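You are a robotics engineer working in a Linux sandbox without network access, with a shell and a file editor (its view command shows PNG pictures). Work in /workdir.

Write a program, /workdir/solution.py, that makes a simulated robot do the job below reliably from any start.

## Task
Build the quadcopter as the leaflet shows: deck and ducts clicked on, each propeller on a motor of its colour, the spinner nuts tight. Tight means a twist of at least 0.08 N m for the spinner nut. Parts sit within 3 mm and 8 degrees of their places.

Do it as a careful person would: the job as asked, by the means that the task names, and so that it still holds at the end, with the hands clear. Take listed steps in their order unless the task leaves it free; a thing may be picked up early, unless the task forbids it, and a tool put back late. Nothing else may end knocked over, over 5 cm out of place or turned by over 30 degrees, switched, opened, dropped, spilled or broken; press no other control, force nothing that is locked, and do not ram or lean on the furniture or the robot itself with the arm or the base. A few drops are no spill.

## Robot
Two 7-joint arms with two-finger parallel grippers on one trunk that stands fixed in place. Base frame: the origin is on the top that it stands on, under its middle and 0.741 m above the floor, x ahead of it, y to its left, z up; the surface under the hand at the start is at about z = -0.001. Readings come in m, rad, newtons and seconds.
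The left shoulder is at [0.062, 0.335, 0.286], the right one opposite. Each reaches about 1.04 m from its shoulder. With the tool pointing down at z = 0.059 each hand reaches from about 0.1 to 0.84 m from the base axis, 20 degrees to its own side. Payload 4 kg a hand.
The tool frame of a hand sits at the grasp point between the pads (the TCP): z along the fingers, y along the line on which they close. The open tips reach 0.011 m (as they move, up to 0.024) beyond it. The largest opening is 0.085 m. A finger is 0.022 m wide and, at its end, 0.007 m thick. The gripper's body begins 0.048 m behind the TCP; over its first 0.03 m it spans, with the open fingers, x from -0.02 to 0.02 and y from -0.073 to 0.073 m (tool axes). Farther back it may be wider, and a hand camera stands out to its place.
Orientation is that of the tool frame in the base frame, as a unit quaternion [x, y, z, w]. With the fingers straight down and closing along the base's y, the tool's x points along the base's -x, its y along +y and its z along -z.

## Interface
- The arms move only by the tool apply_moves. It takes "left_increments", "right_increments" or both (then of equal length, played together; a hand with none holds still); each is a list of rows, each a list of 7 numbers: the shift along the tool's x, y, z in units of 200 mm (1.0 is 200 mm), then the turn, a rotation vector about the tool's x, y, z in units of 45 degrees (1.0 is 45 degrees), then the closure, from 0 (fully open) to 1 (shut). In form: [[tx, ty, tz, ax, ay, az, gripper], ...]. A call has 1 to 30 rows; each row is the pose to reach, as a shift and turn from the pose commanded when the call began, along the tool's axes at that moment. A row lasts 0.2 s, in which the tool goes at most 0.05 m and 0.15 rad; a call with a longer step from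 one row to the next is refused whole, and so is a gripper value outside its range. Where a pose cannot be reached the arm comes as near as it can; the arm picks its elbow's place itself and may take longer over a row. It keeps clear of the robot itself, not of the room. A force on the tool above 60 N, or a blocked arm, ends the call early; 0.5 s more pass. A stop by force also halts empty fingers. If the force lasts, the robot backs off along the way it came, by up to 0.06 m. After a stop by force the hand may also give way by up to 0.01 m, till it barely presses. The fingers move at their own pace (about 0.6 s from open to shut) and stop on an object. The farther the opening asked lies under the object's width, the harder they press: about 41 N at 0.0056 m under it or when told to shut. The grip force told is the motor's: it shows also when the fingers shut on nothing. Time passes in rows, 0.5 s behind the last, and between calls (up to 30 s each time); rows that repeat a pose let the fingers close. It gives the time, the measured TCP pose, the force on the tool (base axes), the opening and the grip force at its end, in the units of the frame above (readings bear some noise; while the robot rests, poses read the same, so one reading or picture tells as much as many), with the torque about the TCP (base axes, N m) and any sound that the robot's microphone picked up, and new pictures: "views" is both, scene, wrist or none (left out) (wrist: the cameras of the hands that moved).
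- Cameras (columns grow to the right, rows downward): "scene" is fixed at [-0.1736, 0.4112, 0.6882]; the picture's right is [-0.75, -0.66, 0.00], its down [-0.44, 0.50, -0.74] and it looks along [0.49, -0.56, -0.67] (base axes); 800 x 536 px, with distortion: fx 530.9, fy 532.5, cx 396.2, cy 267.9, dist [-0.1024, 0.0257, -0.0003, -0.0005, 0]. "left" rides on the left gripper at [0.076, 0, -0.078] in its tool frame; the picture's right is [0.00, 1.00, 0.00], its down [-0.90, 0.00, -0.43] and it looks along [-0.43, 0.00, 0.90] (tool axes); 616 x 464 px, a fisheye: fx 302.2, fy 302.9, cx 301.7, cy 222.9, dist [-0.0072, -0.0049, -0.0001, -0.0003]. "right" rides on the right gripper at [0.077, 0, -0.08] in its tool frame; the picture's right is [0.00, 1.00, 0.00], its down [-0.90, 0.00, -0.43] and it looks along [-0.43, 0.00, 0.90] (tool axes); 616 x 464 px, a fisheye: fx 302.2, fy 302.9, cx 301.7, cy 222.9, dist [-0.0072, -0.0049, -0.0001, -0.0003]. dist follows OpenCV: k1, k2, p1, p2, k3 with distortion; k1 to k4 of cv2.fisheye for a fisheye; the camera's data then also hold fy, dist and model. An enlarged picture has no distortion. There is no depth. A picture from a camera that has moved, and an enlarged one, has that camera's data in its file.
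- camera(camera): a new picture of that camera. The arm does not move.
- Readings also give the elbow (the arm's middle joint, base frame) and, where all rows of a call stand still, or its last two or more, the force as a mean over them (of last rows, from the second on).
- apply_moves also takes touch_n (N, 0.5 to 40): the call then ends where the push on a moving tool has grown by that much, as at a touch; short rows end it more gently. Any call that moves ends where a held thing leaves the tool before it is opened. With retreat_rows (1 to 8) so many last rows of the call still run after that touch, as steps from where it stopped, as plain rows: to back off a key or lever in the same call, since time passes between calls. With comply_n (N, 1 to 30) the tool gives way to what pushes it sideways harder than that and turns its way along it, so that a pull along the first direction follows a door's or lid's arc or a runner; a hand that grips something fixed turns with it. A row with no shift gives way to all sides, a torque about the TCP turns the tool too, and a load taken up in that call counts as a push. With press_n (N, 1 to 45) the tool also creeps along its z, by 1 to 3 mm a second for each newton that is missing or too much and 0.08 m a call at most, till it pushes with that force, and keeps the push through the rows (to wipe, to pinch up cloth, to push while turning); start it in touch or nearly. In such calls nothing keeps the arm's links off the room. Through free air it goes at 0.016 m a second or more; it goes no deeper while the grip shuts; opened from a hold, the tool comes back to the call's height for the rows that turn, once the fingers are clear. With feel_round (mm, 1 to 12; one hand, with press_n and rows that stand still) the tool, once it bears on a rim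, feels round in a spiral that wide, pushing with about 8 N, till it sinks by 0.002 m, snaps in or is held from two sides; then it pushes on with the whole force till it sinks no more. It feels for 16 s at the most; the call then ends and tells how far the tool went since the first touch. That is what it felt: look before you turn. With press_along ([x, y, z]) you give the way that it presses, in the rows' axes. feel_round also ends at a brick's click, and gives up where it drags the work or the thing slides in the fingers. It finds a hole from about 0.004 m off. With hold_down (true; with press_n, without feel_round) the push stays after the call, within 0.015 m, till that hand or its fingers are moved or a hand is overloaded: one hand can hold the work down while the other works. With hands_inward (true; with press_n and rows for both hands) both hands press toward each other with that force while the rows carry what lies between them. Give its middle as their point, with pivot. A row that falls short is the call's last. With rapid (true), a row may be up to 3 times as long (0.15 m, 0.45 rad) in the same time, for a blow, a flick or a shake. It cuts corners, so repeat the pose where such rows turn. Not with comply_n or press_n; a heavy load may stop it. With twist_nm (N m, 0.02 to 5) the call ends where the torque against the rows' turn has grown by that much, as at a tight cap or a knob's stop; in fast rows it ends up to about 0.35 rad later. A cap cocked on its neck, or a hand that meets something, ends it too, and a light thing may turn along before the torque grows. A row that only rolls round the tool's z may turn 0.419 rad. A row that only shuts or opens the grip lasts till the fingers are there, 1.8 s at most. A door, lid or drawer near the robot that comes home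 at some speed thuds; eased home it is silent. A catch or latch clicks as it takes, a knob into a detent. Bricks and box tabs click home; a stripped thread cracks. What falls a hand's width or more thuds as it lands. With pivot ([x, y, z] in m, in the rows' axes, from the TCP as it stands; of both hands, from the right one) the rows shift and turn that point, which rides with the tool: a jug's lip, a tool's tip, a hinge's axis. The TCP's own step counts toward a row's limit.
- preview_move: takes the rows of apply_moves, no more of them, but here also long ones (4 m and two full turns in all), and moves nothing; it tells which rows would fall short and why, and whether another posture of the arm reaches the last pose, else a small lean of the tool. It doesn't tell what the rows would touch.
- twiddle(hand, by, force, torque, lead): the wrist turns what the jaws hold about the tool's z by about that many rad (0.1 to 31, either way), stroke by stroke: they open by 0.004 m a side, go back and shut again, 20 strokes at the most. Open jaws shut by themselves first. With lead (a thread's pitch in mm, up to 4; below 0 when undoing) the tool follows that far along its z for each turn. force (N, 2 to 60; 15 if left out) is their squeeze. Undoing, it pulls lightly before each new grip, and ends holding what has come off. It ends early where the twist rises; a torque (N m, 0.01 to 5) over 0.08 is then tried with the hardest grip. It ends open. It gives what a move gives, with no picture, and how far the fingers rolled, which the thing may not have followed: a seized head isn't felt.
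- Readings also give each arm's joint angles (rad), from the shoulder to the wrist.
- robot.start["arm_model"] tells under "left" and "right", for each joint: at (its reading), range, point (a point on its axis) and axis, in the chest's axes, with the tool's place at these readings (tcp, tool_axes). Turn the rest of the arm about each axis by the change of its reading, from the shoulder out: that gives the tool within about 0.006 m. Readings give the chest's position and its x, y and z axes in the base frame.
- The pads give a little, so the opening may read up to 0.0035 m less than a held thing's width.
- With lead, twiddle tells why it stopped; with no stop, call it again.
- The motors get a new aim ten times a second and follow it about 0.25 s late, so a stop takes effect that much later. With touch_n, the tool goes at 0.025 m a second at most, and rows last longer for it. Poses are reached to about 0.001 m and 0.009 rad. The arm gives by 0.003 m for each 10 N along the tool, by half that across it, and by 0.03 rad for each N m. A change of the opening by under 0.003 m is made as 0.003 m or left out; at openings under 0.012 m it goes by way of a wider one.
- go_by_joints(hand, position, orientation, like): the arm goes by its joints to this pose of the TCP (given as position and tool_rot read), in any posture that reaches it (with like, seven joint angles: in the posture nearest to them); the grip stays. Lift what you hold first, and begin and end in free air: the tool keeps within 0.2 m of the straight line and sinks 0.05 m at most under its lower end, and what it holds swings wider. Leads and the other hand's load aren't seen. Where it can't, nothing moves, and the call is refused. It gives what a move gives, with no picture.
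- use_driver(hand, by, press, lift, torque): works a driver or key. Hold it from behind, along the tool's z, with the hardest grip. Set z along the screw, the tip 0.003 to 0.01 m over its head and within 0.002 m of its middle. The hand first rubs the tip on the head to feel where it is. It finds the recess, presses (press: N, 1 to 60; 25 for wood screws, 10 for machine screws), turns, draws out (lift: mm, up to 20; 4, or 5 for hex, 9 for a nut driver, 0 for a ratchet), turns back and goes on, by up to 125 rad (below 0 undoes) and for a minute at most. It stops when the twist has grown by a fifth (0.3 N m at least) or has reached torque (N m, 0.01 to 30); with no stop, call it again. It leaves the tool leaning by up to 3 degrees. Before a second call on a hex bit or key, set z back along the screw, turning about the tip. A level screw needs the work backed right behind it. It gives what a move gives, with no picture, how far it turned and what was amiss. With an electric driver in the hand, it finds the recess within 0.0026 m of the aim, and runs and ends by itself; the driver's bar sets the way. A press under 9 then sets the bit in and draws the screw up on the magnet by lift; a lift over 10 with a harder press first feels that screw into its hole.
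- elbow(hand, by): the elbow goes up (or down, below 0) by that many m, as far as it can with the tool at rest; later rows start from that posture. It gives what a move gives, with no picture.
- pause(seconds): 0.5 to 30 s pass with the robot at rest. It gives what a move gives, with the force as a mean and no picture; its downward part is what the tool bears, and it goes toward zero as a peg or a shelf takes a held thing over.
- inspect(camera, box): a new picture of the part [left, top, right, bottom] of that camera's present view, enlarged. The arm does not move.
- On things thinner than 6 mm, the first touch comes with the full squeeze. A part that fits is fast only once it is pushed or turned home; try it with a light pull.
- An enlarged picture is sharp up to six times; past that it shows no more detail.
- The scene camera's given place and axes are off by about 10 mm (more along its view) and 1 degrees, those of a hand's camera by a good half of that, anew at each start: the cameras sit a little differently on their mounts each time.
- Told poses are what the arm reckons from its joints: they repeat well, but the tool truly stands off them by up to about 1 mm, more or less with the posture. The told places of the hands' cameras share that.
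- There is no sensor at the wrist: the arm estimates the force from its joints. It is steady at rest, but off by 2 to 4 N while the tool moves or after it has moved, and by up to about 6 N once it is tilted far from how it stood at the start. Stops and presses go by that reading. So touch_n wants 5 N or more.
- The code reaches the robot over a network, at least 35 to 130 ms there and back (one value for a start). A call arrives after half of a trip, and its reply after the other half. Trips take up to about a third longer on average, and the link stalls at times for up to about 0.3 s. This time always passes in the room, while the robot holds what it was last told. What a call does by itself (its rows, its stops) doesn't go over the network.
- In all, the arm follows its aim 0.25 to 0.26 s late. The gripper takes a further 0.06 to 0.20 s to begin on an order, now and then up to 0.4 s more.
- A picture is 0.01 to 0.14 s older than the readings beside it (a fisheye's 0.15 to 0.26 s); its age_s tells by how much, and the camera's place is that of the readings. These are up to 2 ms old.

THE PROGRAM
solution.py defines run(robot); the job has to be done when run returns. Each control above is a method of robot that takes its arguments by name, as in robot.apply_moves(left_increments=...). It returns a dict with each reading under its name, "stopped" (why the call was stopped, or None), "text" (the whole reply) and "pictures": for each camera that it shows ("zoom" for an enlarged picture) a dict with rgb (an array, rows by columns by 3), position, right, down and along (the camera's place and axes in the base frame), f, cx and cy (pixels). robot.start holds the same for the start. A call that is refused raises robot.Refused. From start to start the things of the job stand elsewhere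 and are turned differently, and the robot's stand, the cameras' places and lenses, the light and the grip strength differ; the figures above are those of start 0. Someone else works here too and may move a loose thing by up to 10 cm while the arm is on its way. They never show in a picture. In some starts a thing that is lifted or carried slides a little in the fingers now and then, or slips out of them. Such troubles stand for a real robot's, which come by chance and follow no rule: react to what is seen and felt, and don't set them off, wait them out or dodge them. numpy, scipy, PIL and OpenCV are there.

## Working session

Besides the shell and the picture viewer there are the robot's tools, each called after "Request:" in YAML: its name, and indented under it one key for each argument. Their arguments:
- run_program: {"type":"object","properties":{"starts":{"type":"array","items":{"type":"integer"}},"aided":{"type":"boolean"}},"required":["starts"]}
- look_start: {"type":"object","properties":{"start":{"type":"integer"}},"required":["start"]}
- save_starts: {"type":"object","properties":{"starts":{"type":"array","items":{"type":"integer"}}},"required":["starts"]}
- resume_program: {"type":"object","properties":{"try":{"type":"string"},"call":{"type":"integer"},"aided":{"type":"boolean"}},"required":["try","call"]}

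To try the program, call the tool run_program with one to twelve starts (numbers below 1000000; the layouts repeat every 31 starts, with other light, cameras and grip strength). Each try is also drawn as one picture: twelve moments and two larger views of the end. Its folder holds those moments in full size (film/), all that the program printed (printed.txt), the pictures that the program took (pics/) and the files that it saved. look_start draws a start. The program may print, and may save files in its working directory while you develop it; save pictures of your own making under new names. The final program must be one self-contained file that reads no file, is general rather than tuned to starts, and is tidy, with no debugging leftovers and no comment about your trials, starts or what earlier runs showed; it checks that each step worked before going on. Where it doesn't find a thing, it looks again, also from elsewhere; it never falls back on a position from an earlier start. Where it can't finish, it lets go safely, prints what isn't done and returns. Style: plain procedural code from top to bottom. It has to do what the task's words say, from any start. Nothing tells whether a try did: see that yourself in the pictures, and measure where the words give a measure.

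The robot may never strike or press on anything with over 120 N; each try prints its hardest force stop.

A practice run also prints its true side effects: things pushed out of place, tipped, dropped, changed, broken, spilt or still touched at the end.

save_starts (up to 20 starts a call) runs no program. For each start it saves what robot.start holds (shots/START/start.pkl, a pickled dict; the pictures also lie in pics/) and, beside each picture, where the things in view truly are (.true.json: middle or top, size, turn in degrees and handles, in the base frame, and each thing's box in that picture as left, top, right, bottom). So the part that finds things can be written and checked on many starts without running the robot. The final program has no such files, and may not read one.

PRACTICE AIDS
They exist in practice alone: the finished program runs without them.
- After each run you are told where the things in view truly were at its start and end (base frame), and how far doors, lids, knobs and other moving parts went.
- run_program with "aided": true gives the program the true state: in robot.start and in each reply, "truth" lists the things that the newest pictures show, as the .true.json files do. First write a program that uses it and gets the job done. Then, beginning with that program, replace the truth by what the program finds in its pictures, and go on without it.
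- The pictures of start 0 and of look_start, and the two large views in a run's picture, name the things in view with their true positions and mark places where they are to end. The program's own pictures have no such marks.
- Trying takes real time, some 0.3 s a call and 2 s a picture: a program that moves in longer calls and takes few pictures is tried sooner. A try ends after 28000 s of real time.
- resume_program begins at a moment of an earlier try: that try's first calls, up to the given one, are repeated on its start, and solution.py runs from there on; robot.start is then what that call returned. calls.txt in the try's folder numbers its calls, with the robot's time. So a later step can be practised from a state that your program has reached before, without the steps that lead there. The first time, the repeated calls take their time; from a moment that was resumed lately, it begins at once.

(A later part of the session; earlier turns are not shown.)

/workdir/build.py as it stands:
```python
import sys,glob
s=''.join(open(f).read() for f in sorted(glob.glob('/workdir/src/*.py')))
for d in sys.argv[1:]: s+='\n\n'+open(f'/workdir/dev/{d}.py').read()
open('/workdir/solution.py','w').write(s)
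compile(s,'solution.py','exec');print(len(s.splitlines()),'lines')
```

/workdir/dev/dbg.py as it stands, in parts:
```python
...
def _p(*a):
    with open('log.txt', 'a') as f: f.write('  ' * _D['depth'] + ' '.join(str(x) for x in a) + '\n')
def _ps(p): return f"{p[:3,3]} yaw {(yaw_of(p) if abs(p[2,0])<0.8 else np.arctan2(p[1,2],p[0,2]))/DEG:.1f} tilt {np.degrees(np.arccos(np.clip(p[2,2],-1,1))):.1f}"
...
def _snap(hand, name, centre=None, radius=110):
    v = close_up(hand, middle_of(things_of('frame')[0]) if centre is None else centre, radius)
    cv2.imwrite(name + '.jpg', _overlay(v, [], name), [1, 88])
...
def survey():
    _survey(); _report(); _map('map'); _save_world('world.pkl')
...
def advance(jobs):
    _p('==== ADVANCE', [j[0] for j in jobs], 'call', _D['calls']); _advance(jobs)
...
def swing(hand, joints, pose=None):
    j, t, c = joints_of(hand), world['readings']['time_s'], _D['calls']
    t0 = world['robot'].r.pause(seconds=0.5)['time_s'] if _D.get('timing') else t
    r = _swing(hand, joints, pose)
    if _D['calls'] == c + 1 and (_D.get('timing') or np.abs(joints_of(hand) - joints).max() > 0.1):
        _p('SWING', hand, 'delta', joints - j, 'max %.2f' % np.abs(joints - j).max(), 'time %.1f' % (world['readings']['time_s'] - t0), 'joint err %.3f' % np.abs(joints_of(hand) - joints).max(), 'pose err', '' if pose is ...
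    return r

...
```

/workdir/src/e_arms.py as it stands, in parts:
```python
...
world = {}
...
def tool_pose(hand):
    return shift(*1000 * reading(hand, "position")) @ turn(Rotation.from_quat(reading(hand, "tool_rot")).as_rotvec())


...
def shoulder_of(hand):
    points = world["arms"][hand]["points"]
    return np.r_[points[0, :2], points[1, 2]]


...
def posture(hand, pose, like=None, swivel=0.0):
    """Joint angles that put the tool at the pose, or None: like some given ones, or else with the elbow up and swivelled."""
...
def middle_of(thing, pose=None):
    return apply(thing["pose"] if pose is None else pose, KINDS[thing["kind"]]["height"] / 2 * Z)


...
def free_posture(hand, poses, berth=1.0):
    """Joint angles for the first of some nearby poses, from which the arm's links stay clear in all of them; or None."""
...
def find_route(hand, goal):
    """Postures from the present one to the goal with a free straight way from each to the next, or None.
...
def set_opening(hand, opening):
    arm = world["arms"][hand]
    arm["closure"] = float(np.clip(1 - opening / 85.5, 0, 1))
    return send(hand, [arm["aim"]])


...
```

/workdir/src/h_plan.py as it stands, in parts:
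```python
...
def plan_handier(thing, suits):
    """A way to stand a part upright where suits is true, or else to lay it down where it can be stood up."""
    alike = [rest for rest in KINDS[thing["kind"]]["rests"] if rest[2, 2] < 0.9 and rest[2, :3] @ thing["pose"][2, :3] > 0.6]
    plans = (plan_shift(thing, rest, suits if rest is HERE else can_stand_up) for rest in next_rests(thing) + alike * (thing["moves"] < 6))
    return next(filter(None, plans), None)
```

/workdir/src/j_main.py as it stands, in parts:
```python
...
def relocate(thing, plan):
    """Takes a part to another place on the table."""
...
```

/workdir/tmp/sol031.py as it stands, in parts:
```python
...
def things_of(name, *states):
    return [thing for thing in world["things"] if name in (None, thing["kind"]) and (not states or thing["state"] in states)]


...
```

```bash
cd /workdir && for d in runs/024_* runs/026_* runs/031_*; do awk -v d=$d '/> pick/{k=$3} /left the tool/{print d, k, $0}' $d/log.txt | sed 's/M \[[^]]*\] //; s/F \[[^]]*\] //; s/  */ /g' | cut -c1-200; done
```

```text
runs/024_start0 <deck #187 go_by_joints pos [354.6 95. 129.8] open 0.0249 0.0 STOP ['heard: thud', 'stopped (left hand): the held thing left the tool; the commanded pose is now the measured one']
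runs/024_start0 <duct #291 apply_moves {} pos [ 209. -185.3 37.5] open 0.0361 0.1 STOP ['stopped in row 3 (left hand): the held thing left the tool; the commanded pose is now the measured one']
runs/024_start0 <duct #332 apply_moves {} pos [ 345.1 -194.3 38.1] open 0.0361 0.1 STOP ['stopped in row 3 (right hand): the held thing left the tool; the commanded pose is now the measured one']
runs/024_start0 <duct #372 apply_moves {} pos [348.6 -90.6 44.7] open 0.0364 0.1 STOP ['stopped in row 3 (left hand): the held thing left the tool; the commanded pose is now the measured one']
runs/024_start0 <nut #543 apply_moves {} pos [ 313.4 -329.2 34.9] open 0.0036 0.0 STOP ['stopped in row 3 (right hand): the held thing left the tool; the commanded pose is now the measured one']
runs/024_start0 <nut #564 apply_moves {} pos [ 501.1 -198.4 257. ] open 0.0048 0.0 STOP ['heard: thud', 'stopped in row 6 (right hand): the held thing left the tool; the commanded pose is now the meas
runs/024_start1 <duct #278 apply_moves {} pos [ 347.7 -247.5 29.8] open 0.0329 0.3 STOP ['stopped in row 3 (right hand): the held thing left the tool; the commanded pose is now the measured one']
runs/024_start1 <duct #326 apply_moves {} pos [ 250.4 -234.6 30.6] open 0.0355 0.0 STOP ['stopped in row 3 (left hand): the held thing left the tool; the commanded pose is now the measured one']
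runs/024_start1 <duct #397 go_by_joints pos [298.8 93.9 177.8] open 0.0 37.8 STOP ['heard: thud', 'stopped (right hand): the held thing left the tool; the commanded pose is now the measured one']
runs/024_start1 <duct #438 apply_moves {} pos [276.1 -98.1 29.7] open 0.0359 0.1 STOP ['stopped in row 3 (right hand): the held thing left the tool; the commanded pose is now the measured one']
runs/024_start1 <duct #479 apply_moves {} pos [ 372.2 -115.3 36.9] open 0.0359 0.1 STOP ['stopped in row 4 (left hand): the held thing left the tool; the commanded pose is now the measured one']
runs/024_start3 <duct #289 apply_moves {} pos [432.5 -84.7 37.5] open 0.0359 0.1 STOP ['stopped in row 3 (right hand): the held thing left the tool; the commanded pose is now the measured one']
runs/024_start3 <duct #327 apply_moves {} pos [383.3 42.8 37.5] open 0.0359 0.2 STOP ['stopped in row 3 (left hand): the held thing left the tool; the commanded pose is now the measured one']
runs/024_start3 <duct #366 apply_moves {} pos [290.2 7.6 37.9] open 0.0359 0.0 STOP ['stopped in row 3 (left hand): the held thing left the tool; the commanded pose is now the measured one']
runs/024_start3 <duct #406 apply_moves {} pos [ 339.7 -120.8 37.6] open 0.0359 0.4 STOP ['stopped in row 3 (right hand): the held thing left the tool; the commanded pose is now the measured one']
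runs/024_start3 <nut #611 apply_moves {} pos [501.9 68.3 28.3] open 0.0032 0.1 STOP ['stopped in row 1 (left hand): the held thing left the tool; the commanded pose is now the measured one']
runs/024_start4 <duct #278 apply_moves {} pos [ 479.2 -428.6 35.4] open 0.036 0.1 STOP ['stopped in row 3 (right hand): the held thing left the tool; the commanded pose is now the measured one']
runs/024_start4 <duct #325 apply_moves {} pos [ 467.5 -294.4 44.7] open 0.036 0.1 STOP ['stopped in row 3 (right hand): the held thing left the tool; the commanded pose is now the measured one']
runs/024_start4 <duct #366 apply_moves {} pos [ 368. -297.3 36.5] open 0.0364 0.0 STOP ['stopped in row 4 (left hand): the held thing left the tool; the commanded pose is now the measured one']
runs/024_start4 <duct #424 apply_moves {} pos [ 380.3 -437.4 47.3] open 0.036 0.1 STOP ['stopped in row 2 (right hand): the held thing left the tool; the commanded pose is now the measured one']
runs/024_start4 <nut #542 go_by_joints pos [ 487. -199.7 226.1] open 0.0041 0.0 STOP ['stopped (left hand): the held thing left the tool; the commanded pose is now the measured one']
runs/026_start31 <duct #322 apply_moves {} pos [ 202.9 -185.5 34.5] open 0.0437 1.5 STOP ['stopped in row 3 (left hand): the held thing left the tool; the commanded pose is now the measured one']
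runs/026_start31 <duct #363 apply_moves {} pos [ 338.2 -193.6 35.1] open 0.036 0.1 STOP ['stopped in row 3 (right hand): the held thing left the tool; the commanded pose is now the measured one']
runs/026_start31 <duct #403 apply_moves {} pos [342.8 -89.6 42.9] open 0.036 0.1 STOP ['stopped in row 4 (left hand): the held thing left the tool; the commanded pose is now the measured one']
runs/026_start31 <duct #441 apply_moves {} pos [209.1 -86. 35.3] open 0.0329 0.0 STOP ['stopped in row 3 (right hand): the held thing left the tool; the commanded pose is now the measured one']
runs/026_start31 <nut #660 go_by_joints pos [464.3 -83.9 321.8] open 0.0047 0.0 STOP ['heard: thud', 'stopped (right hand): the held thing left the tool; the commanded pose is now the measured one']
runs/026_start32 <duct #379 apply_moves {} pos [ 372.4 -116.3 35.8] open 0.0361 0.4 STOP ['stopped in row 3 (left hand): the held thing left the tool; the commanded pose is now the measured one']
runs/026_start34 <duct #331 apply_moves {} pos [286.7 2.1 31.1] open 0.0371 0.1 STOP ['stopped in row 3 (right hand): the held thing left the tool; the commanded pose is now the measured one']
runs/026_start34 <duct #369 apply_moves {} pos [430.8 -88.7 35. ] open 0.0365 0.0 STOP ['stopped in row 3 (right hand): the held thing left the tool; the commanded pose is now the measured one']
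runs/026_start34 <duct #408 apply_moves {} pos [379.5 37.9 40.5] open 0.0365 0.0 STOP ['stopped in row 3 (left hand): the held thing left the tool; the commanded pose is now the measured one']
runs/026_start35 <camera #139 go_by_joints pos [ 135.1 -487.7 94.4] open 0.0154 0.1 STOP ['stopped (right hand): the held thing left the tool; the commanded pose is now the measured one']
runs/026_start35 <duct #338 apply_moves {} pos [ 445.8 -289.3 42.1] open 0.0358 0.0 STOP ['stopped in row 2 (right hand): the held thing left the tool; the commanded pose is now the measured one']
runs/026_start35 <duct #376 apply_moves {} pos [ 344.5 -295.6 39.9] open 0.0365 0.0 STOP ['stopped in row 3 (left hand): the held thing left the tool; the commanded pose is now the measured one']
runs/026_start35 <duct #415 apply_moves {} pos [ 356.4 -431.8 34.1] open 0.0355 0.0 STOP ['stopped in row 3 (right hand): the held thing left the tool; the commanded pose is now the measured one']
runs/026_start35 <duct #476 apply_moves {} pos [ 456.7 -425.5 32.8] open 0.0365 0.0 STOP ['stopped in row 3 (right hand): the held thing left the tool; the commanded pose is now the measured one']
runs/026_start35 <nut #593 go_by_joints pos [ 429.6 -485.5 111.2] open 0.0035 0.1 STOP ['stopped (right hand): the held thing left the tool; the commanded pose is now the measured one']
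runs/026_start37 <duct #312 apply_moves {} pos [261.1 -59.3 31. ] open 0.0339 0.0 STOP ['stopped in row 3 (left hand): the held thing left the tool; the commanded pose is now the measured one']
runs/026_start37 <duct #429 apply_moves {} pos [ 323.6 -136.8 33.3] open 0.0358 0.1 STOP ['stopped in row 3 (right hand): the held thing left the tool; the commanded pose is now the measured one']
runs/026_start39 <duct #272 apply_moves {} pos [454.2 -46.1 35.6] open 0.0364 0.1 STOP ['stopped in row 3 (left hand): the held thing left the tool; the commanded pose is now the measured one']
runs/026_start39 <duct #351 apply_moves {} pos [321.8 58.3 49.6] open 0.036 0.1 STOP ['stopped in row 3 (right hand): the held thing left the tool; the commanded pose is now the measured one']
runs/026_start39 <duct #390 apply_moves {} pos [357.8 -71.9 35.9] open 0.0364 0.1 STOP ['stopped in row 3 (right hand): the held thing left the tool; the commanded pose is now the measured one']
runs/026_start40 <duct #314 apply_moves {} pos [ 422.2 -155.2 31.2] open 0.0355 0.0 STOP ['stopped in row 3 (right hand): the held thing left the tool; the commanded pose is now the measured one']
runs/026_start40 <duct #353 apply_moves {} pos [ 286.4 -172.4 30.5] open 0.0358 0.2 STOP ['stopped in row 3 (left hand): the held thing left the tool; the commanded pose is now the measured one']
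runs/026_start40 <duct #392 apply_moves {} pos [ 299.9 -271.6 30.5] open 0.0355 0.5 STOP ['stopped in row 3 (left hand): the held thing left the tool; the commanded pose is now the measured one']
runs/026_start40 <duct #430 apply_moves {} pos [ 433.9 -254. 30.2] open 0.0365 0.0 STOP ['stopped in row 3 (left hand): the held thing left the tool; the commanded pose is now the measured one']
runs/026_start40 <nut #579 go_by_joints pos [404.5 -52.4 155.1] open 0.0048 0.0 STOP ['heard: thud', 'stopped (right hand): the held thing left the tool; the commanded pose is now the measured one']
runs/026_start40 <nut #757 apply_moves {} pos [446.9 -19.3 54.6] open 0.0048 0.1 STOP ['stopped in row 10 (right hand): the held thing left the tool; the commanded pose is now the measured one']
runs/026_start41 <duct #268 apply_moves {} pos [ 423.5 -169. 31.7] open 0.0356 0.0 STOP ['stopped in row 3 (right hand): the held thing left the tool; the commanded pose is now the measured one']
runs/026_start41 <duct #306 apply_moves {} pos [396.6 -35.7 31.3] open 0.0364 0.1 STOP ['stopped in row 3 (right hand): the held thing left the tool; the commanded pose is now the measured one']
runs/026_start41 <duct #346 apply_moves {} pos [298.9 -54.2 30.6] open 0.036 0.0 STOP ['stopped in row 3 (left hand): the held thing left the tool; the commanded pose is now the measured one']
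runs/026_start41 <nut #620 go_by_joints pos [429.4 84.4 115.8] open 0.0112 0.0 STOP ['heard: thud', 'stopped (right hand): the held thing left the tool; the commanded pose is now the measured one']
runs/026_start41 <nut #684 go_by_joints pos [409.6 118.6 123.1] open 0.0048 0.1 STOP ['stopped (right hand): the held thing left the tool; the commanded pose is now the measured one']
runs/026_start42 <board #227 apply_moves {} pos [385.8 -40.6 54.3] open 0.0097 0.2 STOP ['stopped in row 10 (right hand): the held thing left the tool; the commanded pose is now the measured one']
runs/026_start42 <duct #399 apply_moves {} pos [ 366.3 -216.1 34.9] open 0.0363 0.1 STOP ['stopped in row 3 (left hand): the held thing left the tool; the commanded pose is now the measured one']
runs/026_start42 <duct #438 apply_moves {} pos [ 349.5 -385.1 30.7] open 0.0363 0.1 STOP ['stopped in row 3 (right hand): the held thing left the tool; the commanded pose is now the measured one']
runs/026_start42 <duct #478 apply_moves {} pos [ 442.1 -283.8 29.8] open 0.0368 0.4 STOP ['stopped in row 3 (right hand): the held thing left the tool; the commanded pose is now the measured one']
runs/026_start42 <duct #519 apply_moves {} pos [ 276.3 -316.6 42. ] open 0.0363 0.1 STOP ['stopped in row 3 (left hand): the held thing left the tool; the commanded pose is now the measured one']
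runs/026_start42 <nut #791 go_by_joints pos [ 435.3 -121.2 115.1] open 0.0037 0.2 STOP ['stopped (right hand): the held thing left the tool; the commanded pose is now the measured one']
runs/026_start44 <battery #219 apply_moves {} pos [ 116.5 -183.2 59.2] open 0.0176 0.1 STOP ['stopped in row 9 (left hand): the held thing left the tool; the commanded pose is now the measured one']
runs/026_start44 <battery #242 go_by_joints pos [ 227.4 -160.6 127.9] open 0.0179 0.1 STOP ['heard: thud', 'stopped (left hand): the held thing left the tool; the commanded pose is now the measured on
runs/026_start44 <duct #346 apply_moves {} pos [449.7 21. 38.7] open 0.0358 0.1 STOP ['stopped in row 4 (left hand): the held thing left the tool; the commanded pose is now the measured one']
runs/026_start44 <duct #386 apply_moves {} pos [351. 5. 42.1] open 0.0358 0.1 STOP ['stopped in row 3 (left hand): the held thing left the tool; the commanded pose is now the measured one']
runs/026_start45 <duct #324 apply_moves {} pos [441.1 -74. 47.6] open 0.036 0.2 STOP ['stopped in row 3 (right hand): the held thing left the tool; the commanded pose is now the measured one']
runs/026_start45 <duct #363 apply_moves {} pos [448.9 62.1 45.7] open 0.036 0.0 STOP ['stopped in row 3 (left hand): the held thing left the tool; the commanded pose is now the measured one']
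runs/026_start45 <duct #401 apply_moves {} pos [350.6 69.1 38.9] open 0.036 0.6 STOP ['stopped in row 3 (left hand): the held thing left the tool; the commanded pose is now the measured one']
runs/026_start45 <duct #440 apply_moves {} pos [342.7 -67.1 41.7] open 0.036 0.1 STOP ['stopped in row 3 (left hand): the held thing left the tool; the commanded pose is now the measured one']
runs/026_start45 <nut #659 go_by_joints pos [230.1 33.7 82.8] open 0.0052 0.1 STOP ['stopped (left hand): the held thing left the tool; the commanded pose is now the measured one']
runs/026_start64 <duct #336 apply_moves {} pos [ 351.1 -126.2 46.5] open 0.0358 0.0 STOP ['stopped in row 3 (left hand): the held thing left the tool; the commanded pose is now the measured one']
runs/026_start64 <duct #376 apply_moves {} pos [246.2 8.9 50.4] open 0.0365 0.0 STOP ['stopped in row 3 (left hand): the held thing left the tool; the commanded pose is now the measured one']
runs/026_start64 <duct #415 apply_moves {} pos [ 253.3 -131.1 36.3] open 0.0365 0.2 STOP ['stopped in row 3 (left hand): the held thing left the tool; the commanded pose is now the measured one']
runs/031_start36 <duct #488 apply_moves {} pos [ 362.5 -332.5 40.8] open 0.0356 0.1 STOP ['stopped in row 3 (right hand): the held thing left the tool; the commanded pose is now the measured one']
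runs/031_start36 <nut #636 go_by_joints pos [611.5 -12.6 199.5] open 0.0036 0.0 STOP ['heard: thud', 'stopped (left hand): the held thing left the tool; the commanded pose is now the measured one']
runs/031_start36 <nut #673 go_by_joints pos [311. -41.4 223.5] open 0.0036 0.1 STOP ['heard: thud', 'stopped (left hand): the held thing left the tool; the commanded pose is now the measured one']
runs/031_start38 <deck #319 apply_moves {} pos [ 343.7 -539.5 68.3] open 0.0129 0.0 STOP ['stopped in row 3 (right hand): the held thing left the tool; the commanded pose is now the measured one']
runs/031_start38 <duct #394 apply_moves {} pos [ 380. -612.5 44.3] open 0.0361 0.0 STOP ['stopped in row 3 (right hand): the held thing left the tool; the commanded pose is now the measured one']
runs/031_start38 <duct #432 apply_moves {} pos [ 398.1 -480. 30.6] open 0.0361 0.0 STOP ['stopped in row 3 (right hand): the held thing left the tool; the commanded pose is now the measured one']
runs/031_start38 <duct #471 apply_moves {} pos [ 299.6 -468. 30.8] open 0.0361 0.0 STOP ['stopped in row 3 (right hand): the held thing left the tool; the commanded pose is now the measured one']
runs/031_start38 <duct #533 apply_moves {} pos [ 283.4 -601.2 30.4] open 0.0357 0.4 STOP ['stopped in row 3 (right hand): the held thing left the tool; the commanded pose is now the measured one']
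runs/031_start43 <duct #284 apply_moves {} pos [ 435.6 -138. 37.4] open 0.0355 0.0 STOP ['stopped in row 4 (left hand): the held thing left the tool; the commanded pose is now the measured one']
runs/031_start43 <duct #320 apply_moves {} pos [ 337.6 -125.6 31.3] open 0.0355 0.1 STOP ['stopped in row 3 (left hand): the held thing left the tool; the commanded pose is now the measured one']
runs/031_start43 <duct #359 apply_moves {} pos [ 420.9 -272. 31.8] open 0.0359 0.0 STOP ['stopped in row 3 (right hand): the held thing left the tool; the commanded pose is now the measured one']
runs/031_start43 <duct #401 apply_moves {} pos [ 323.9 -261.8 30.5] open 0.0359 0.0 STOP ['stopped in row 3 (left hand): the held thing left the tool; the commanded pose is now the measured one']
runs/031_start46 <duct #270 apply_moves {} pos [424. -53.7 33.2] open 0.0359 0.2 STOP ['stopped in row 3 (right hand): the held thing left the tool; the commanded pose is now the measured one']
runs/031_start46 <duct #346 apply_moves {} pos [328.3 84.6 33.4] open 0.0359 0.1 STOP ['stopped in row 3 (left hand): the held thing left the tool; the commanded pose is now the measured one']
runs/031_start46 <duct #385 apply_moves {} pos [325.4 -52.3 34.4] open 0.0359 0.1 STOP ['stopped in row 3 (right hand): the held thing left the tool; the commanded pose is now the measured one']
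runs/031_start47 <duct #336 apply_moves {} pos [ 163.5 -153.7 33.1] open 0.0324 0.8 STOP ['stopped in row 3 (left hand): the held thing left the tool; the commanded pose is now the measured one']
runs/031_start47 <duct #375 apply_moves {} pos [ 296.1 -183.9 32.4] open 0.0365 0.0 STOP ['stopped in row 3 (left hand): the held thing left the tool; the commanded pose is now the measured one']
runs/031_start47 <duct #451 apply_moves {} pos [318. -86. 32.9] open 0.0359 0.0 STOP ['stopped in row 3 (right hand): the held thing left the tool; the commanded pose is now the measured one']
runs/031_start48 <duct #363 apply_moves {'press_n': 27} pos [ 235.2 -353. 34.3] open 0.036 0.9 STOP ['heard: snap', 'stopped in row 4 (left hand): the held thing left the tool; the commanded pose is n
runs/031_start48 <duct #404 apply_moves {} pos [ 330.3 -376.4 39.8] open 0.0356 0.1 STOP ['stopped in row 3 (right hand): the held thing left the tool; the commanded pose is now the measured one']
runs/031_start48 <duct #446 apply_moves {} pos [ 362.9 -243.5 37.8] open 0.036 0.2 STOP ['stopped in row 3 (left hand): the held thing left the tool; the commanded pose is now the measured one']
runs/031_start49 <duct #269 apply_moves {} pos [451.3 -10.2 34.4] open 0.0364 0.1 STOP ['stopped in row 3 (left hand): the held thing left the tool; the commanded pose is now the measured one']
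runs/031_start50 <board #133 go_by_joints pos [ 286.6 -200. 104.6] open 0.0095 0.1 STOP ['stopped (left hand): the held thing left the tool; the commanded pose is now the measured one']
runs/031_start51 <battery #214 apply_moves {} pos [ 580.8 -440.5 83.1] open 0.0175 0.1 STOP ['stopped in row 13 (right hand): the held thing left the tool; the commanded pose is now the measured one']
runs/031_start51 <battery #233 go_by_joints pos [ 578. -444.3 109.6] open 0.0179 0.1 STOP ['stopped (right hand): the held thing left the tool; the commanded pose is now the measured one']
runs/031_start51 <duct #346 apply_moves {} pos [ 396.3 -244.1 36.6] open 0.0364 0.2 STOP ['stopped in row 3 (left hand): the held thing left the tool; the commanded pose is now the measured one']
runs/031_start51 <duct #383 apply_moves {} pos [ 408.3 -147.4 38.3] open 0.036 0.2 STOP ['stopped in row 3 (left hand): the held thing left the tool; the commanded pose is now the measured one']
runs/031_start51 <duct #422 apply_moves {} pos [ 275.2 -129.3 40.1] open 0.036 0.1 STOP ['stopped in row 3 (right hand): the held thing left the tool; the commanded pose is now the measured one']
runs/031_start51 <nut #639 apply_moves {} pos [ 282. -466.5 71.4] open 0.0048 0.1 STOP ['stopped in row 13 (left hand): the held thing left the tool; the commanded pose is now the measured one']
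runs/031_start51 <nut #754 go_by_joints pos [367.2 -40.2 120.7] open 0.0048 0.1 STOP ['stopped (right hand): the held thing left the tool; the commanded pose is now the measured one']
runs/031_start68 <duct #320 apply_moves {} pos [257.5 -56.8 35. ] open 0.0359 0.0 STOP ['stopped in row 3 (left hand): the held thing left the tool; the commanded pose is now the measured one']
runs/031_start68 <duct #433 apply_moves {} pos [ 321.4 -136. 32.9] open 0.0365 0.1 STOP ['stopped in row 3 (right hand): the held thing left the tool; the commanded pose is now the measured one']
runs/031_start73 <duct #371 apply_moves {} pos [ 349. -364.4 35.9] open 0.0357 0.1 STOP ['stopped in row 3 (right hand): the held thing left the tool; the commanded pose is now the measured one']
runs/031_start73 <duct #411 apply_moves {} pos [ 442. -266.3 33.8] open 0.036 0.1 STOP ['stopped in row 3 (right hand): the held thing left the tool; the commanded pose is now the measured one']
runs/031_start95 <duct #336 apply_moves {} pos [365.5 0.3 47.8] open 0.036 0.1 STOP ['stopped in row 3 (left hand): the held thing left the tool; the commanded pose is now the measured one']
runs/031_start95 <duct #373 apply_moves {} pos [267.1 -6.6 40.8] open 0.036 0.1 STOP ['stopped in row 3 (left hand): the held thing left the tool; the commanded pose is now the measured one']
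runs/031_start95 <duct #412 apply_moves {} pos [ 275.1 -140.6 46.5] open 0.036 0.0 STOP ['stopped in row 3 (left hand): the held thing left the tool; the commanded pose is now the measured one']
```

```bash
cd /workdir && cat > dev/t9.py <<'E'
_rng = np.random.default_rng(int(1e4 * abs(_time.time())) % 2 ** 31)
_staged = []
_find_route = find_route
_travel9 = travel
def travel(hand, pose, *onward):
    """Practice only: opens the fingers once on the way with each kind of part, to rehearse the recovery."""
    arm = world["arms"][hand]
    if arm["load"] and arm["load"][0]["kind"] != "frame" and _staged.count(arm["load"][0]["kind"]) < 1:
        ready = free_posture(hand, [*onward, pose])
        goal = None if ready is None else posture(hand, pose, ready)
        route = None if goal is None else find_route(hand, goal)
        if route is not None:
            _staged.append(arm["load"][0]["kind"]); arm["parked"] = False
            share = _rng.uniform(0.25, 0.9)
            for joints in route[1:-1]: swing(hand, joints)
            swing(hand, route[-2] + share * (goal - route[-2]))
            closure = arm["closure"]
            set_opening(hand, arm["width"] + 14)
            _p('STAGED DROP', arm["load"][0]["kind"], _ps(tool_pose(hand) @ arm["load"][1]), 'frame', _ps(things_of("frame")[0]["pose"]))
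            set_opening(hand, 85.5 * (1 - closure))
            return False
    return _travel9(hand, pose, *onward)

def build(steps):
    survey()
    world["site"] = things_of("frame")[0]["pose"]
    for t in things_of("nut", "loose"):
        if np.linalg.norm((middle_of(t) - shoulder_of("right"))[:2]) < 90:
            _staged.append("nut")
            for k in range(3):
                if t["moves"] == 0:
                    _p('==== ADVANCE', ['nut'])
                    relocate(t, plan_handier(t, can_stand_up))
    del steps[5][1:], steps[3][3:], steps[4][2:]
    for jobs in steps:
        for _ in range(7 + 3 * len(jobs)):
            if jobs and not (jobs[0][0] == "battery" and steps[1]):
                advance(jobs)
        for name, _ in jobs:
            _p('GIVEN UP', name)
            for t in things_of(name, "lost"):
                _snap("right" if world["arms"]["left"]["parked"] else "left", "lost_" + name, middle_of(t), 90)
                world["things"][:] = [u for u in world["things"] if u is not t]
E
python3 build.py dbg t9; rm -rf src_bak8; cp -r src src_bak8
```

```text
2387 lines
```

Request:
run_program:
  starts: [36,50,31,32,34,35,39,40,44,46]

```text
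start 36: the program ran to its end; ended at 2239 s after 950 calls; force stops 0; side effects: none; picture: runs/032_start36/film.png
truly, at the start (base frame, m): quadcopter frame middle [0.323, -0.305, 0.022], turned -97.0 degrees; flight board middle [0.18, -0.342, 0.007], turned -73.0 degrees; small camera middle [0.237, -0.563, 0.014], turned -101.0 degrees; flight battery middle [0.404, -0.582, 0.014], turned 99.0 degrees; orange propeller middle [0.235, -0.454, 0.02], turned -103.0 degrees; green propeller middle [0.275, -0.463, 0.02], turned -103.0 degrees; green propeller middle [0.316, -0.473, 0.02], turned -103.0 degrees; orange propeller middle [0.357, -0.483, 0.02], turned -103.0 degrees; battery deck middle [0.064, -0.477, 0.007], turned -27.0 degrees; propeller duct middle [0.333, 0.021, 0.013], turned -99.0 degrees; propeller duct middle [0.108, -0.145, 0.013], turned 178.0 degrees; propeller duct middle [0.438, -0.071, 0.013], turned 22.0 degrees; propeller duct middle [0.259, -0.099, 0.013], turned 51.0 degrees; spinner nut middle [0.073, -0.405, 0.008], turned -5.0 degrees; spinner nut middle [0.168, -0.282, 0.008], turned -53.0 degrees; spinner nut middle [0.433, -0.33, 0.008], turned -100.0 degrees
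truly, at the end (base frame, m): quadcopter frame middle [0.33, -0.263, 0.022], turned -99.0 degrees; small camera middle [0.273, -0.254, 0.026], turned -99.0 degrees; flight battery middle [0.335, -0.264, 0.056], turned -99.0 degrees; orange propeller middle [0.234, -0.453, 0.02], turned -103.0 degrees; green propeller middle [0.275, -0.463, 0.02], turned -103.0 degrees; green propeller middle [0.419, -0.328, 0.007], turned 123.0 degrees; orange propeller middle [0.357, -0.483, 0.02], turned -82.0 degrees; battery deck middle [0.334, -0.264, 0.046], turned 81.0 degrees; propeller duct middle [0.39, -0.204, 0.026], turned 171.0 degrees; propeller duct middle [0.108, -0.145, 0.013], turned 178.0 degrees; propeller duct middle [0.369, -0.338, 0.026], turned 79.0 degrees; propeller duct middle [0.292, -0.188, 0.026], turned -9.0 degrees; spinner nut middle [0.073, -0.405, 0.008], turned -5.0 degrees; spinner nut middle [0.168, -0.282, 0.008], turned -53.0 degrees; spinner nut middle [0.369, -0.338, 0.046], turned 1.0 degrees; spinner nut middle [0.339, -0.053, 0.008], turned 119.0 degrees
Not fitted: green propeller, orange propeller.

start 50: the program ran to its end; ended at 2242 s after 946 calls; force stops 0; side effects: none; picture: runs/032_start50/film.png
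truly, at the start (base frame, m): quadcopter frame middle [0.303, -0.188, 0.017], turned 14.0 degrees; flight board middle [0.148, -0.256, 0.002], turned -96.0 degrees; small camera middle [0.501, -0.205, 0.009], turned 86.0 degrees; flight battery middle [0.54, -0.408, 0.009], turned -144.0 degrees; orange propeller middle [0.398, -0.315, 0.015], turned -76.0 degrees; green propeller middle [0.439, -0.305, 0.015], turned -76.0 degrees; green propeller middle [0.48, -0.294, 0.015], turned -76.0 degrees; orange propeller middle [0.521, -0.284, 0.015], turned -76.0 degrees; battery deck middle [0.283, -0.368, 0.002], turned -89.0 degrees; propeller duct middle [0.153, 0.119, 0.008], turned 5.0 degrees; propeller duct middle [0.264, 0.007, 0.008], turned -80.0 degrees; propeller duct middle [0.356, 0.174, 0.008], turned -53.0 degrees; propeller duct middle [0.4, -0.001, 0.008], turned 173.0 degrees; spinner nut middle [0.521, -0.129, 0.003], turned 124.0 degrees; spinner nut middle [0.45, -0.377, 0.003], turned 109.0 degrees; spinner nut middle [0.47, -0.093, 0.003], turned -4.0 degrees
truly, at the end (base frame, m): quadcopter frame middle [0.293, -0.192, 0.017], turned 8.0 degrees; flight board middle [0.43, 0.095, 0.002], turned -110.0 degrees; small camera middle [0.301, -0.249, 0.021], turned 8.0 degrees; flight battery middle [0.291, -0.188, 0.051], turned -139.0 degrees; orange propeller middle [0.612, -0.37, -0.001], turned 104.0 degrees; green propeller middle [0.218, -0.152, 0.026], turned 98.0 degrees; green propeller middle [0.463, 0.219, -0.001], turned 65.0 degrees; orange propeller middle [0.353, -0.133, 0.026], turned -82.0 degrees; battery deck middle [0.292, -0.188, 0.04], turned 8.0 degrees; propeller duct middle [0.153, 0.119, 0.008], turned 5.0 degrees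; propeller duct middle [0.218, -0.152, 0.02], turned -83.0 degrees; propeller duct middle [0.232, -0.251, 0.02], turned 7.0 degrees; propeller duct middle [0.353, -0.133, 0.02], turned 97.0 degrees; spinner nut middle [0.353, -0.133, 0.041], turned 177.0 degrees; spinner nut middle [0.45, -0.377, 0.003], turned 109.0 degrees; spinner nut middle [0.249, 0.112, 0.002], turned 116.0 degrees
Not fitted: flight board.

start 31: the program ran to its end; ended at 1514 s after 682 calls; force stops 0; side effects: none; picture: runs/032_start31/film.png
truly, at the start (base frame, m): quadcopter frame middle [0.28, -0.137, 0.017], turned 176.0 degrees; flight board middle [0.466, -0.154, 0.002], turned -152.0 degrees; small camera middle [0.466, -0.422, 0.009], turned -12.0 degrees; flight battery middle [0.353, -0.458, 0.009], turned -156.0 degrees; orange propeller middle [0.403, -0.307, 0.015], turned -81.0 degrees; green propeller middle [0.444, -0.301, 0.015], turned -81.0 degrees; green propeller middle [0.486, -0.294, 0.015], turned -81.0 degrees; orange propeller middle [0.527, -0.288, 0.015], turned -81.0 degrees; battery deck middle [0.199, -0.378, 0.002], turned -95.0 degrees; propeller duct middle [0.176, 0.156, 0.009], turned -45.0 degrees; propeller duct middle [0.202, 0.025, 0.009], turned -161.0 degrees; propeller duct middle [0.454, 0.214, 0.009], turned 77.0 degrees; propeller duct middle [0.422, -0.008, 0.009], turned 6.0 degrees; spinner nut middle [0.511, -0.202, 0.003], turned 163.0 degrees; spinner nut middle [0.303, -0.331, 0.003], turned 11.0 degrees; spinner nut middle [0.504, -0.008, 0.003], turned -85.0 degrees
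truly, at the end (base frame, m): quadcopter frame middle [0.281, -0.136, 0.017], turned 174.0 degrees; flight board middle [0.281, -0.14, 0.018], turned 174.0 degrees; small camera middle [0.287, -0.079, 0.021], turned 174.0 degrees; flight battery middle [0.281, -0.141, 0.05], turned 174.0 degrees; orange propeller middle [0.239, -0.31, 0.002], turned 77.0 degrees; green propeller middle [0.398, -0.236, -0.001], turned 8.0 degrees; green propeller middle [0.344, -0.193, 0.026], turned 84.0 degrees; orange propeller middle [0.208, -0.179, 0.026], turned -95.0 degrees; battery deck middle [0.281, -0.14, 0.04], turned -6.0 degrees; propeller duct middle [0.176, 0.156, 0.009], turned -45.0 degrees; propeller duct middle [0.354, -0.094, 0.021], turned 84.0 degrees; propeller duct middle [0.208, -0.179, 0.021], turned 84.0 degrees; propeller duct middle [0.344, -0.193, 0.021], turned 176.0 degrees; spinner nut middle [0.208, -0.179, 0.042], turned -168.0 degrees; spinner nut middle [0.3, -0.321, 0.003], turned 104.0 degrees; spinner nut middle [0.504, -0.008, 0.003], turned -85.0 degrees
The quadcopter is built.

start 32: the program ran to its end; ended at 6046 s after 2504 calls; force stops 1, the hardest at 65 N; side effects: none; picture: runs/032_start32/film.png
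truly, at the start (base frame, m): quadcopter frame middle [0.309, -0.173, 0.019], turned -101.0 degrees; flight board middle [0.22, -0.451, 0.004], turned -37.0 degrees; small camera middle [0.172, -0.363, 0.011], turned 23.0 degrees; flight battery middle [0.434, -0.469, 0.011], turned 161.0 degrees; orange propeller middle [0.259, -0.359, 0.017], turned -100.0 degrees; green propeller middle [0.3, -0.366, 0.017], turned -100.0 degrees; green propeller middle [0.341, -0.373, 0.017], turned -100.0 degrees; orange propeller middle [0.383, -0.38, 0.017], turned -100.0 degrees; battery deck middle [0.138, -0.188, 0.004], turned 123.0 degrees; propeller duct middle [0.148, -0.006, 0.011], turned 52.0 degrees; propeller duct middle [0.175, 0.174, 0.011], turned 44.0 degrees; propeller duct middle [0.515, 0.103, 0.011], turned 34.0 degrees; propeller duct middle [0.323, 0.026, 0.011], turned 4.0 degrees; spinner nut middle [0.334, -0.478, 0.005], turned -9.0 degrees; spinner nut middle [0.527, -0.476, 0.005], turned 146.0 degrees; spinner nut middle [0.283, -0.287, 0.005], turned -43.0 degrees
truly, at the end (base frame, m): quadcopter frame middle [0.224, -0.079, 0.019], turned -130.0 degrees; small camera middle [0.18, -0.043, 0.023], turned -130.0 degrees; flight battery middle [0.434, -0.469, 0.011], turned 161.0 degrees; orange propeller middle [0.243, -0.3, 0.001], turned -178.0 degrees; green propeller middle [0.3, -0.366, 0.017], turned -100.0 degrees; green propeller middle [0.371, -0.22, 0.001], turned 106.0 degrees; orange propeller middle [0.218, -0.164, 0.028], turned 127.0 degrees; battery deck middle [0.227, -0.082, 0.042], turned 50.0 degrees; propeller duct middle [0.385, 0.035, 0.011], turned 4.0 degrees; propeller duct middle [0.306, -0.061, 0.017], turned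 -28.0 degrees; propeller duct middle [0.218, -0.164, 0.023], turned 139.0 degrees; propeller duct middle [0.55, 0.11, 0.011], turned 4.0 degrees; spinner nut middle [0.402, -0.115, 0.005], turned 72.0 degrees; spinner nut middle [0.276, -0.277, 0.005], turned 61.0 degrees; spinner nut middle [0.063, -0.464, 0.005], turned 110.0 degrees; car chassis middle [0.413, 0.509, 0.067], turned -99.0 degrees
Not fitted: deck, battery, duct, duct, green propeller, spinner nut.

start 34: the program ran to its end; ended at 3252 s after 1487 calls; force stops 0; side effects: none; picture: runs/032_start34/film.png
truly, at the start (base frame, m): quadcopter frame middle [0.38, -0.046, 0.014], turned -69.0 degrees; flight board middle [0.188, -0.118, -0.001], turned -122.0 degrees; small camera middle [0.521, -0.058, 0.006], turned -96.0 degrees; flight battery middle [0.506, -0.285, 0.006], turned 19.0 degrees; orange propeller middle [0.381, -0.21, 0.012], turned -78.0 degrees; green propeller middle [0.422, -0.201, 0.012], turned -78.0 degrees; green propeller middle [0.463, -0.192, 0.012], turned -78.0 degrees; orange propeller middle [0.504, -0.183, 0.012], turned -78.0 degrees; battery deck middle [0.319, -0.342, -0.001], turned -125.0 degrees; propeller duct middle [0.22, 0.255, 0.005], turned 180.0 degrees; propeller duct middle [0.2, -0.011, 0.005], turned -72.0 degrees; propeller duct middle [0.572, 0.268, 0.005], turned 46.0 degrees; propeller duct middle [0.323, 0.125, 0.005], turned -65.0 degrees; spinner nut middle [0.172, -0.235, 0.0], turned 71.0 degrees; spinner nut middle [0.5, 0.056, 0.0], turned 81.0 degrees; spinner nut middle [0.703, -0.289, 0.0], turned -51.0 degrees
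truly, at the end (base frame, m): quadcopter frame middle [0.367, -0.03, 0.014], turned -70.0 degrees; flight board middle [0.371, -0.029, 0.015], turned 110.0 degrees; small camera middle [0.313, -0.05, 0.018], turned -70.0 degrees; flight battery middle [0.452, -0.128, 0.011], turned 103.0 degrees; orange propeller middle [0.205, -0.085, -0.004], turned -122.0 degrees; green propeller middle [0.1, -0.205, -0.004], turned 23.0 degrees; green propeller middle [0.42, -0.277, -0.004], turned 29.0 degrees; orange propeller middle [0.46, 0.335, -0.004], turned -168.0 degrees; battery deck middle [0.371, -0.029, 0.037], turned 110.0 degrees; propeller duct middle [0.445, 0.245, 0.005], turned 120.0 degrees; propeller duct middle [0.297, 0.016, 0.017], turned -160.0 degrees; propeller duct middle [0.572, 0.268, 0.005], turned 46.0 degrees; propeller duct middle [0.22, -0.324, 0.005], turned 85.0 degrees; spinner nut middle [0.172, -0.235, 0.0], turned 71.0 degrees; spinner nut middle [0.5, 0.056, 0.0], turned 81.0 degrees; spinner nut middle [0.703, -0.289, 0.0], turned -51.0 degrees
Not fitted: battery, duct, duct, green propeller, orange propeller.

start 35: the program ran to its end; ended at 2438 s after 990 calls; force stops 0; side effects: none; picture: runs/032_start35/film.png
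truly, at the start (base frame, m): quadcopter frame middle [0.424, -0.365, 0.016], turned -86.0 degrees; flight board middle [0.475, -0.692, 0.001], turned -126.0 degrees; small camera middle [0.131, -0.477, 0.008], turned 94.0 degrees; flight battery middle [0.135, -0.648, 0.008], turned 125.0 degrees; orange propeller middle [0.357, -0.591, 0.014], turned -83.0 degrees; green propeller middle [0.399, -0.586, 0.014], turned -83.0 degrees; green propeller middle [0.441, -0.581, 0.014], turned -83.0 degrees; orange propeller middle [0.482, -0.575, 0.014], turned -83.0 degrees; battery deck middle [0.303, -0.487, 0.001], turned 102.0 degrees; propeller duct middle [0.24, -0.116, 0.008], turned -67.0 degrees; propeller duct middle [0.182, -0.308, 0.008], turned 12.0 degrees; propeller duct middle [0.508, -0.037, 0.008], turned -102.0 degrees; propeller duct middle [0.374, -0.198, 0.008], turned -167.0 degrees; spinner nut middle [0.31, -0.698, 0.002], turned -69.0 degrees; spinner nut middle [0.466, -0.483, 0.002], turned 178.0 degrees; spinner nut middle [0.286, -0.375, 0.002], turned 130.0 degrees
truly, at the end (base frame, m): quadcopter frame middle [0.35, -0.213, 0.016], turned -73.0 degrees; flight board middle [0.354, -0.212, 0.017], turned 107.0 degrees; small camera middle [0.296, -0.333, 0.007], turned -133.0 degrees; flight battery middle [0.415, -0.353, 0.011], turned -86.0 degrees; orange propeller middle [0.494, -0.443, -0.002], turned -177.0 degrees; green propeller middle [0.4, -0.586, 0.014], turned -83.0 degrees; green propeller middle [0.442, -0.58, 0.014], turned -83.0 degrees; orange propeller middle [0.484, -0.575, 0.014], turned -83.0 degrees; battery deck middle [0.415, -0.353, 0.001], turned -86.0 degrees; propeller duct middle [0.418, -0.263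, 0.02], turned -74.0 degrees; propeller duct middle [0.182, -0.308, 0.008], turned 12.0 degrees; propeller duct middle [0.378, -0.133, 0.02], turned 107.0 degrees; propeller duct middle [0.283, -0.162, 0.02], turned -163.0 degrees; spinner nut middle [0.31, -0.698, 0.002], turned -69.0 degrees; spinner nut middle [0.418, -0.263, 0.041], turned -78.0 degrees; spinner nut middle [0.286, -0.375, 0.002], turned 130.0 degrees
Not fitted: green propeller, orange propeller.

start 39: the program ran to its end; ended at 3357 s after 1299 calls; force stops 0; side effects: none; picture: runs/032_start39/film.png
truly, at the start (base frame, m): quadcopter frame middle [0.389, 0.01, 0.019], turned -75.0 degrees; flight board middle [0.544, -0.273, 0.004], turned -19.0 degrees; small camera middle [0.183, -0.093, 0.011], turned -52.0 degrees; flight battery middle [0.126, -0.174, 0.011], turned -49.0 degrees; orange propeller middle [0.312, -0.221, 0.017], turned -78.0 degrees; green propeller middle [0.353, -0.212, 0.017], turned -78.0 degrees; green propeller middle [0.394, -0.203, 0.017], turned -78.0 degrees; orange propeller middle [0.435, -0.194, 0.017], turned -78.0 degrees; battery deck middle [0.168, -0.012, 0.004], turned -102.0 degrees; propeller duct middle [0.205, 0.253, 0.011], turned -102.0 degrees; propeller duct middle [0.153, 0.099, 0.011], turned -23.0 degrees; propeller duct middle [0.444, 0.299, 0.011], turned 18.0 degrees; propeller duct middle [0.364, 0.168, 0.011], turned -77.0 degrees; spinner nut middle [0.384, -0.122, 0.005], turned -1.0 degrees; spinner nut middle [0.267, -0.046, 0.005], turned 150.0 degrees; spinner nut middle [0.252, -0.113, 0.005], turned 77.0 degrees
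truly, at the end (base frame, m): quadcopter frame middle [0.4, 0.027, 0.019], turned -89.0 degrees; flight board middle [0.405, 0.027, 0.02], turned 91.0 degrees; small camera middle [0.298, -0.042, 0.006], turned -164.0 degrees; flight battery middle [0.126, -0.174, 0.011], turned -49.0 degrees; orange propeller middle [0.373, -0.166, 0.009], turned -110.0 degrees; green propeller middle [0.353, -0.212, 0.017], turned -78.0 degrees; green propeller middle [0.441, -0.02, 0.015], turned -166.0 degrees; orange propeller middle [0.435, -0.194, 0.017], turned -78.0 degrees; battery deck middle [0.265, 0.031, 0.004], turned 170.0 degrees; propeller duct middle [0.449, 0.097, 0.023], turned 90.0 degrees; propeller duct middle [0.153, 0.099, 0.011], turned -23.0 degrees; propeller duct middle [0.452, -0.039, 0.023], turned -179.0 degrees; propeller duct middle [0.349, 0.094, 0.024], turned -179.0 degrees; spinner nut middle [0.384, -0.122, 0.005], turned -1.0 degrees; spinner nut middle [0.452, -0.039, 0.044], turned -24.0 degrees; spinner nut middle [0.248, -0.131, 0.005], turned 161.0 degrees
Not fitted: deck, battery, green propeller, orange propeller.

start 40: the program ran to its end; ended at 1548 s after 679 calls; force stops 0; side effects: none; picture: runs/032_start40/film.png
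truly, at the start (base frame, m): quadcopter frame middle [0.36, -0.213, 0.014], turned 8.0 degrees; flight board middle [0.176, -0.202, -0.001], turned 91.0 degrees; small camera middle [0.347, -0.464, 0.006], turned 137.0 degrees; flight battery middle [0.582, -0.517, 0.006], turned -91.0 degrees; orange propeller middle [0.404, -0.384, 0.012], turned -94.0 degrees; green propeller middle [0.445, -0.387, 0.012], turned -94.0 degrees; green propeller middle [0.487, -0.39, 0.012], turned -94.0 degrees; orange propeller middle [0.529, -0.392, 0.012], turned -94.0 degrees; battery deck middle [0.125, -0.462, -0.001], turned 44.0 degrees; propeller duct middle [0.214, -0.084, 0.006], turned 147.0 degrees; propeller duct middle [0.204, -0.342, 0.006], turned -84.0 degrees; propeller duct middle [0.41, 0.068, 0.006], turned -71.0 degrees; propeller duct middle [0.423, -0.048, 0.006], turned 0.0 degrees; spinner nut middle [0.493, -0.236, 0.0], turned 85.0 degrees; spinner nut middle [0.284, -0.374, 0.0], turned -140.0 degrees; spinner nut middle [0.293, -0.451, 0.0], turned 76.0 degrees
truly, at the end (base frame, m): quadcopter frame middle [0.279, -0.041, 0.014], turned 8.0 degrees; flight board middle [0.278, -0.037, 0.015], turned -172.0 degrees; small camera middle [0.287, -0.098, 0.018], turned 8.0 degrees; flight battery middle [0.279, -0.037, 0.047], turned -172.0 degrees; orange propeller middle [0.34, 0.018, 0.023], turned -82.0 degrees; green propeller middle [0.245, -0.037, 0.033], turned -88.0 degrees; green propeller middle [0.205, 0.0, 0.023], turned -83.0 degrees; orange propeller middle [0.391, 0.003, -0.004], turned -99.0 degrees; battery deck middle [0.279, -0.037, 0.037], turned -173.0 degrees; propeller duct middle [0.218, -0.099, 0.018], turned -82.0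 degrees; propeller duct middle [0.204, -0.342, 0.006], turned -84.0 degrees; propeller duct middle [0.34, 0.018, 0.018], turned -172.0 degrees; propeller duct middle [0.205, 0.0, 0.018], turned 7.0 degrees; spinner nut middle [0.493, -0.236, 0.0], turned 85.0 degrees; spinner nut middle [0.276, -0.377, -0.001], turned -112.0 degrees; spinner nut middle [0.34, 0.018, 0.039], turned -162.0 degrees
The quadcopter is built.

start 44: the program ran to its end; ended at 1448 s after 723 calls; force stops 0; side effects: none; picture: runs/032_start44/film.png
truly, at the start (base frame, m): quadcopter frame middle [0.411, -0.056, 0.012], turned -81.0 degrees; flight board middle [0.257, -0.157, -0.003], turned 149.0 degrees; small camera middle [0.377, 0.065, 0.004], turned -36.0 degrees; flight battery middle [0.116, -0.183, 0.004], turned 49.0 degrees; orange propeller middle [0.377, -0.321, 0.011], turned -65.0 degrees; green propeller middle [0.416, -0.303, 0.011], turned -65.0 degrees; green propeller middle [0.454, -0.286, 0.011], turned -65.0 degrees; orange propeller middle [0.492, -0.268, 0.011], turned -65.0 degrees; battery deck middle [0.215, -0.314, -0.003], turned -145.0 degrees; propeller duct middle [0.124, 0.207, 0.004], turned -53.0 degrees; propeller duct middle [0.128, -0.002, 0.004], turned 93.0 degrees; propeller duct middle [0.406, 0.244, 0.004], turned -96.0 degrees; propeller duct middle [0.468, 0.132, 0.004], turned -167.0 degrees; spinner nut middle [0.538, -0.161, -0.002], turned 84.0 degrees; spinner nut middle [0.322, -0.203, -0.002], turned -87.0 degrees; spinner nut middle [0.252, -0.053, -0.002], turned -8.0 degrees
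truly, at the end (base frame, m): quadcopter frame middle [0.28, 0.122, 0.012], turned -83.0 degrees; flight board middle [0.284, 0.123, 0.013], turned 97.0 degrees; small camera middle [0.223, 0.115, 0.016], turned -82.0 degrees; flight battery middle [0.284, 0.122, 0.045], turned 97.0 degrees; orange propeller middle [0.377, -0.321, 0.011], turned -65.0 degrees; green propeller middle [0.415, -0.303, 0.011], turned -65.0 degrees; green propeller middle [0.321, 0.196, 0.022], turned -173.0 degrees; orange propeller middle [0.338, 0.061, 0.022], turned -173.0 degrees; battery deck middle [0.284, 0.123, 0.035], turned -83.0 degrees; propeller duct middle [0.124, 0.207, 0.004], turned -53.0 degrees; propeller duct middle [0.321, 0.196, 0.016], turned 98.0 degrees; propeller duct middle [0.221, 0.183, 0.016], turned -173.0 degrees; propeller duct middle [0.338, 0.061, 0.016], turned 6.0 degrees; spinner nut middle [0.538, -0.161, -0.002], turned 84.0 degrees; spinner nut middle [0.322, -0.203, -0.002], turned -87.0 degrees; spinner nut middle [0.338, 0.061, 0.037], turned 136.0 degrees
The quadcopter is built.

start 46: the program ran to its end; ended at 1653 s after 698 calls; force stops 0; side effects: none; picture: runs/032_start46/film.png
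truly, at the start (base frame, m): quadcopter frame middle [0.376, 0.016, 0.016], turned -92.0 degrees; flight board middle [0.191, -0.286, 0.001], turned -5.0 degrees; small camera middle [0.501, -0.081, 0.008], turned -88.0 degrees; flight battery middle [0.486, -0.306, 0.008], turned 118.0 degrees; orange propeller middle [0.329, -0.224, 0.015], turned -82.0 degrees; green propeller middle [0.371, -0.218, 0.015], turned -82.0 degrees; green propeller middle [0.412, -0.212, 0.015], turned -82.0 degrees; orange propeller middle [0.454, -0.206, 0.015], turned -82.0 degrees; battery deck middle [0.349, -0.323, 0.001], turned -86.0 degrees; propeller duct middle [0.054, 0.183, 0.008], turned -60.0 degrees; propeller duct middle [0.155, -0.047, 0.008], turned -167.0 degrees; propeller duct middle [0.301, 0.23, 0.008], turned -86.0 degrees; propeller duct middle [0.198, 0.12, 0.008], turned 22.0 degrees; spinner nut middle [0.526, -0.167, 0.002], turned -11.0 degrees; spinner nut middle [0.223, -0.123, 0.002], turned 21.0 degrees; spinner nut middle [0.626, -0.271, 0.002], turned 48.0 degrees
truly, at the end (base frame, m): 
Not fitted: flight board.
```

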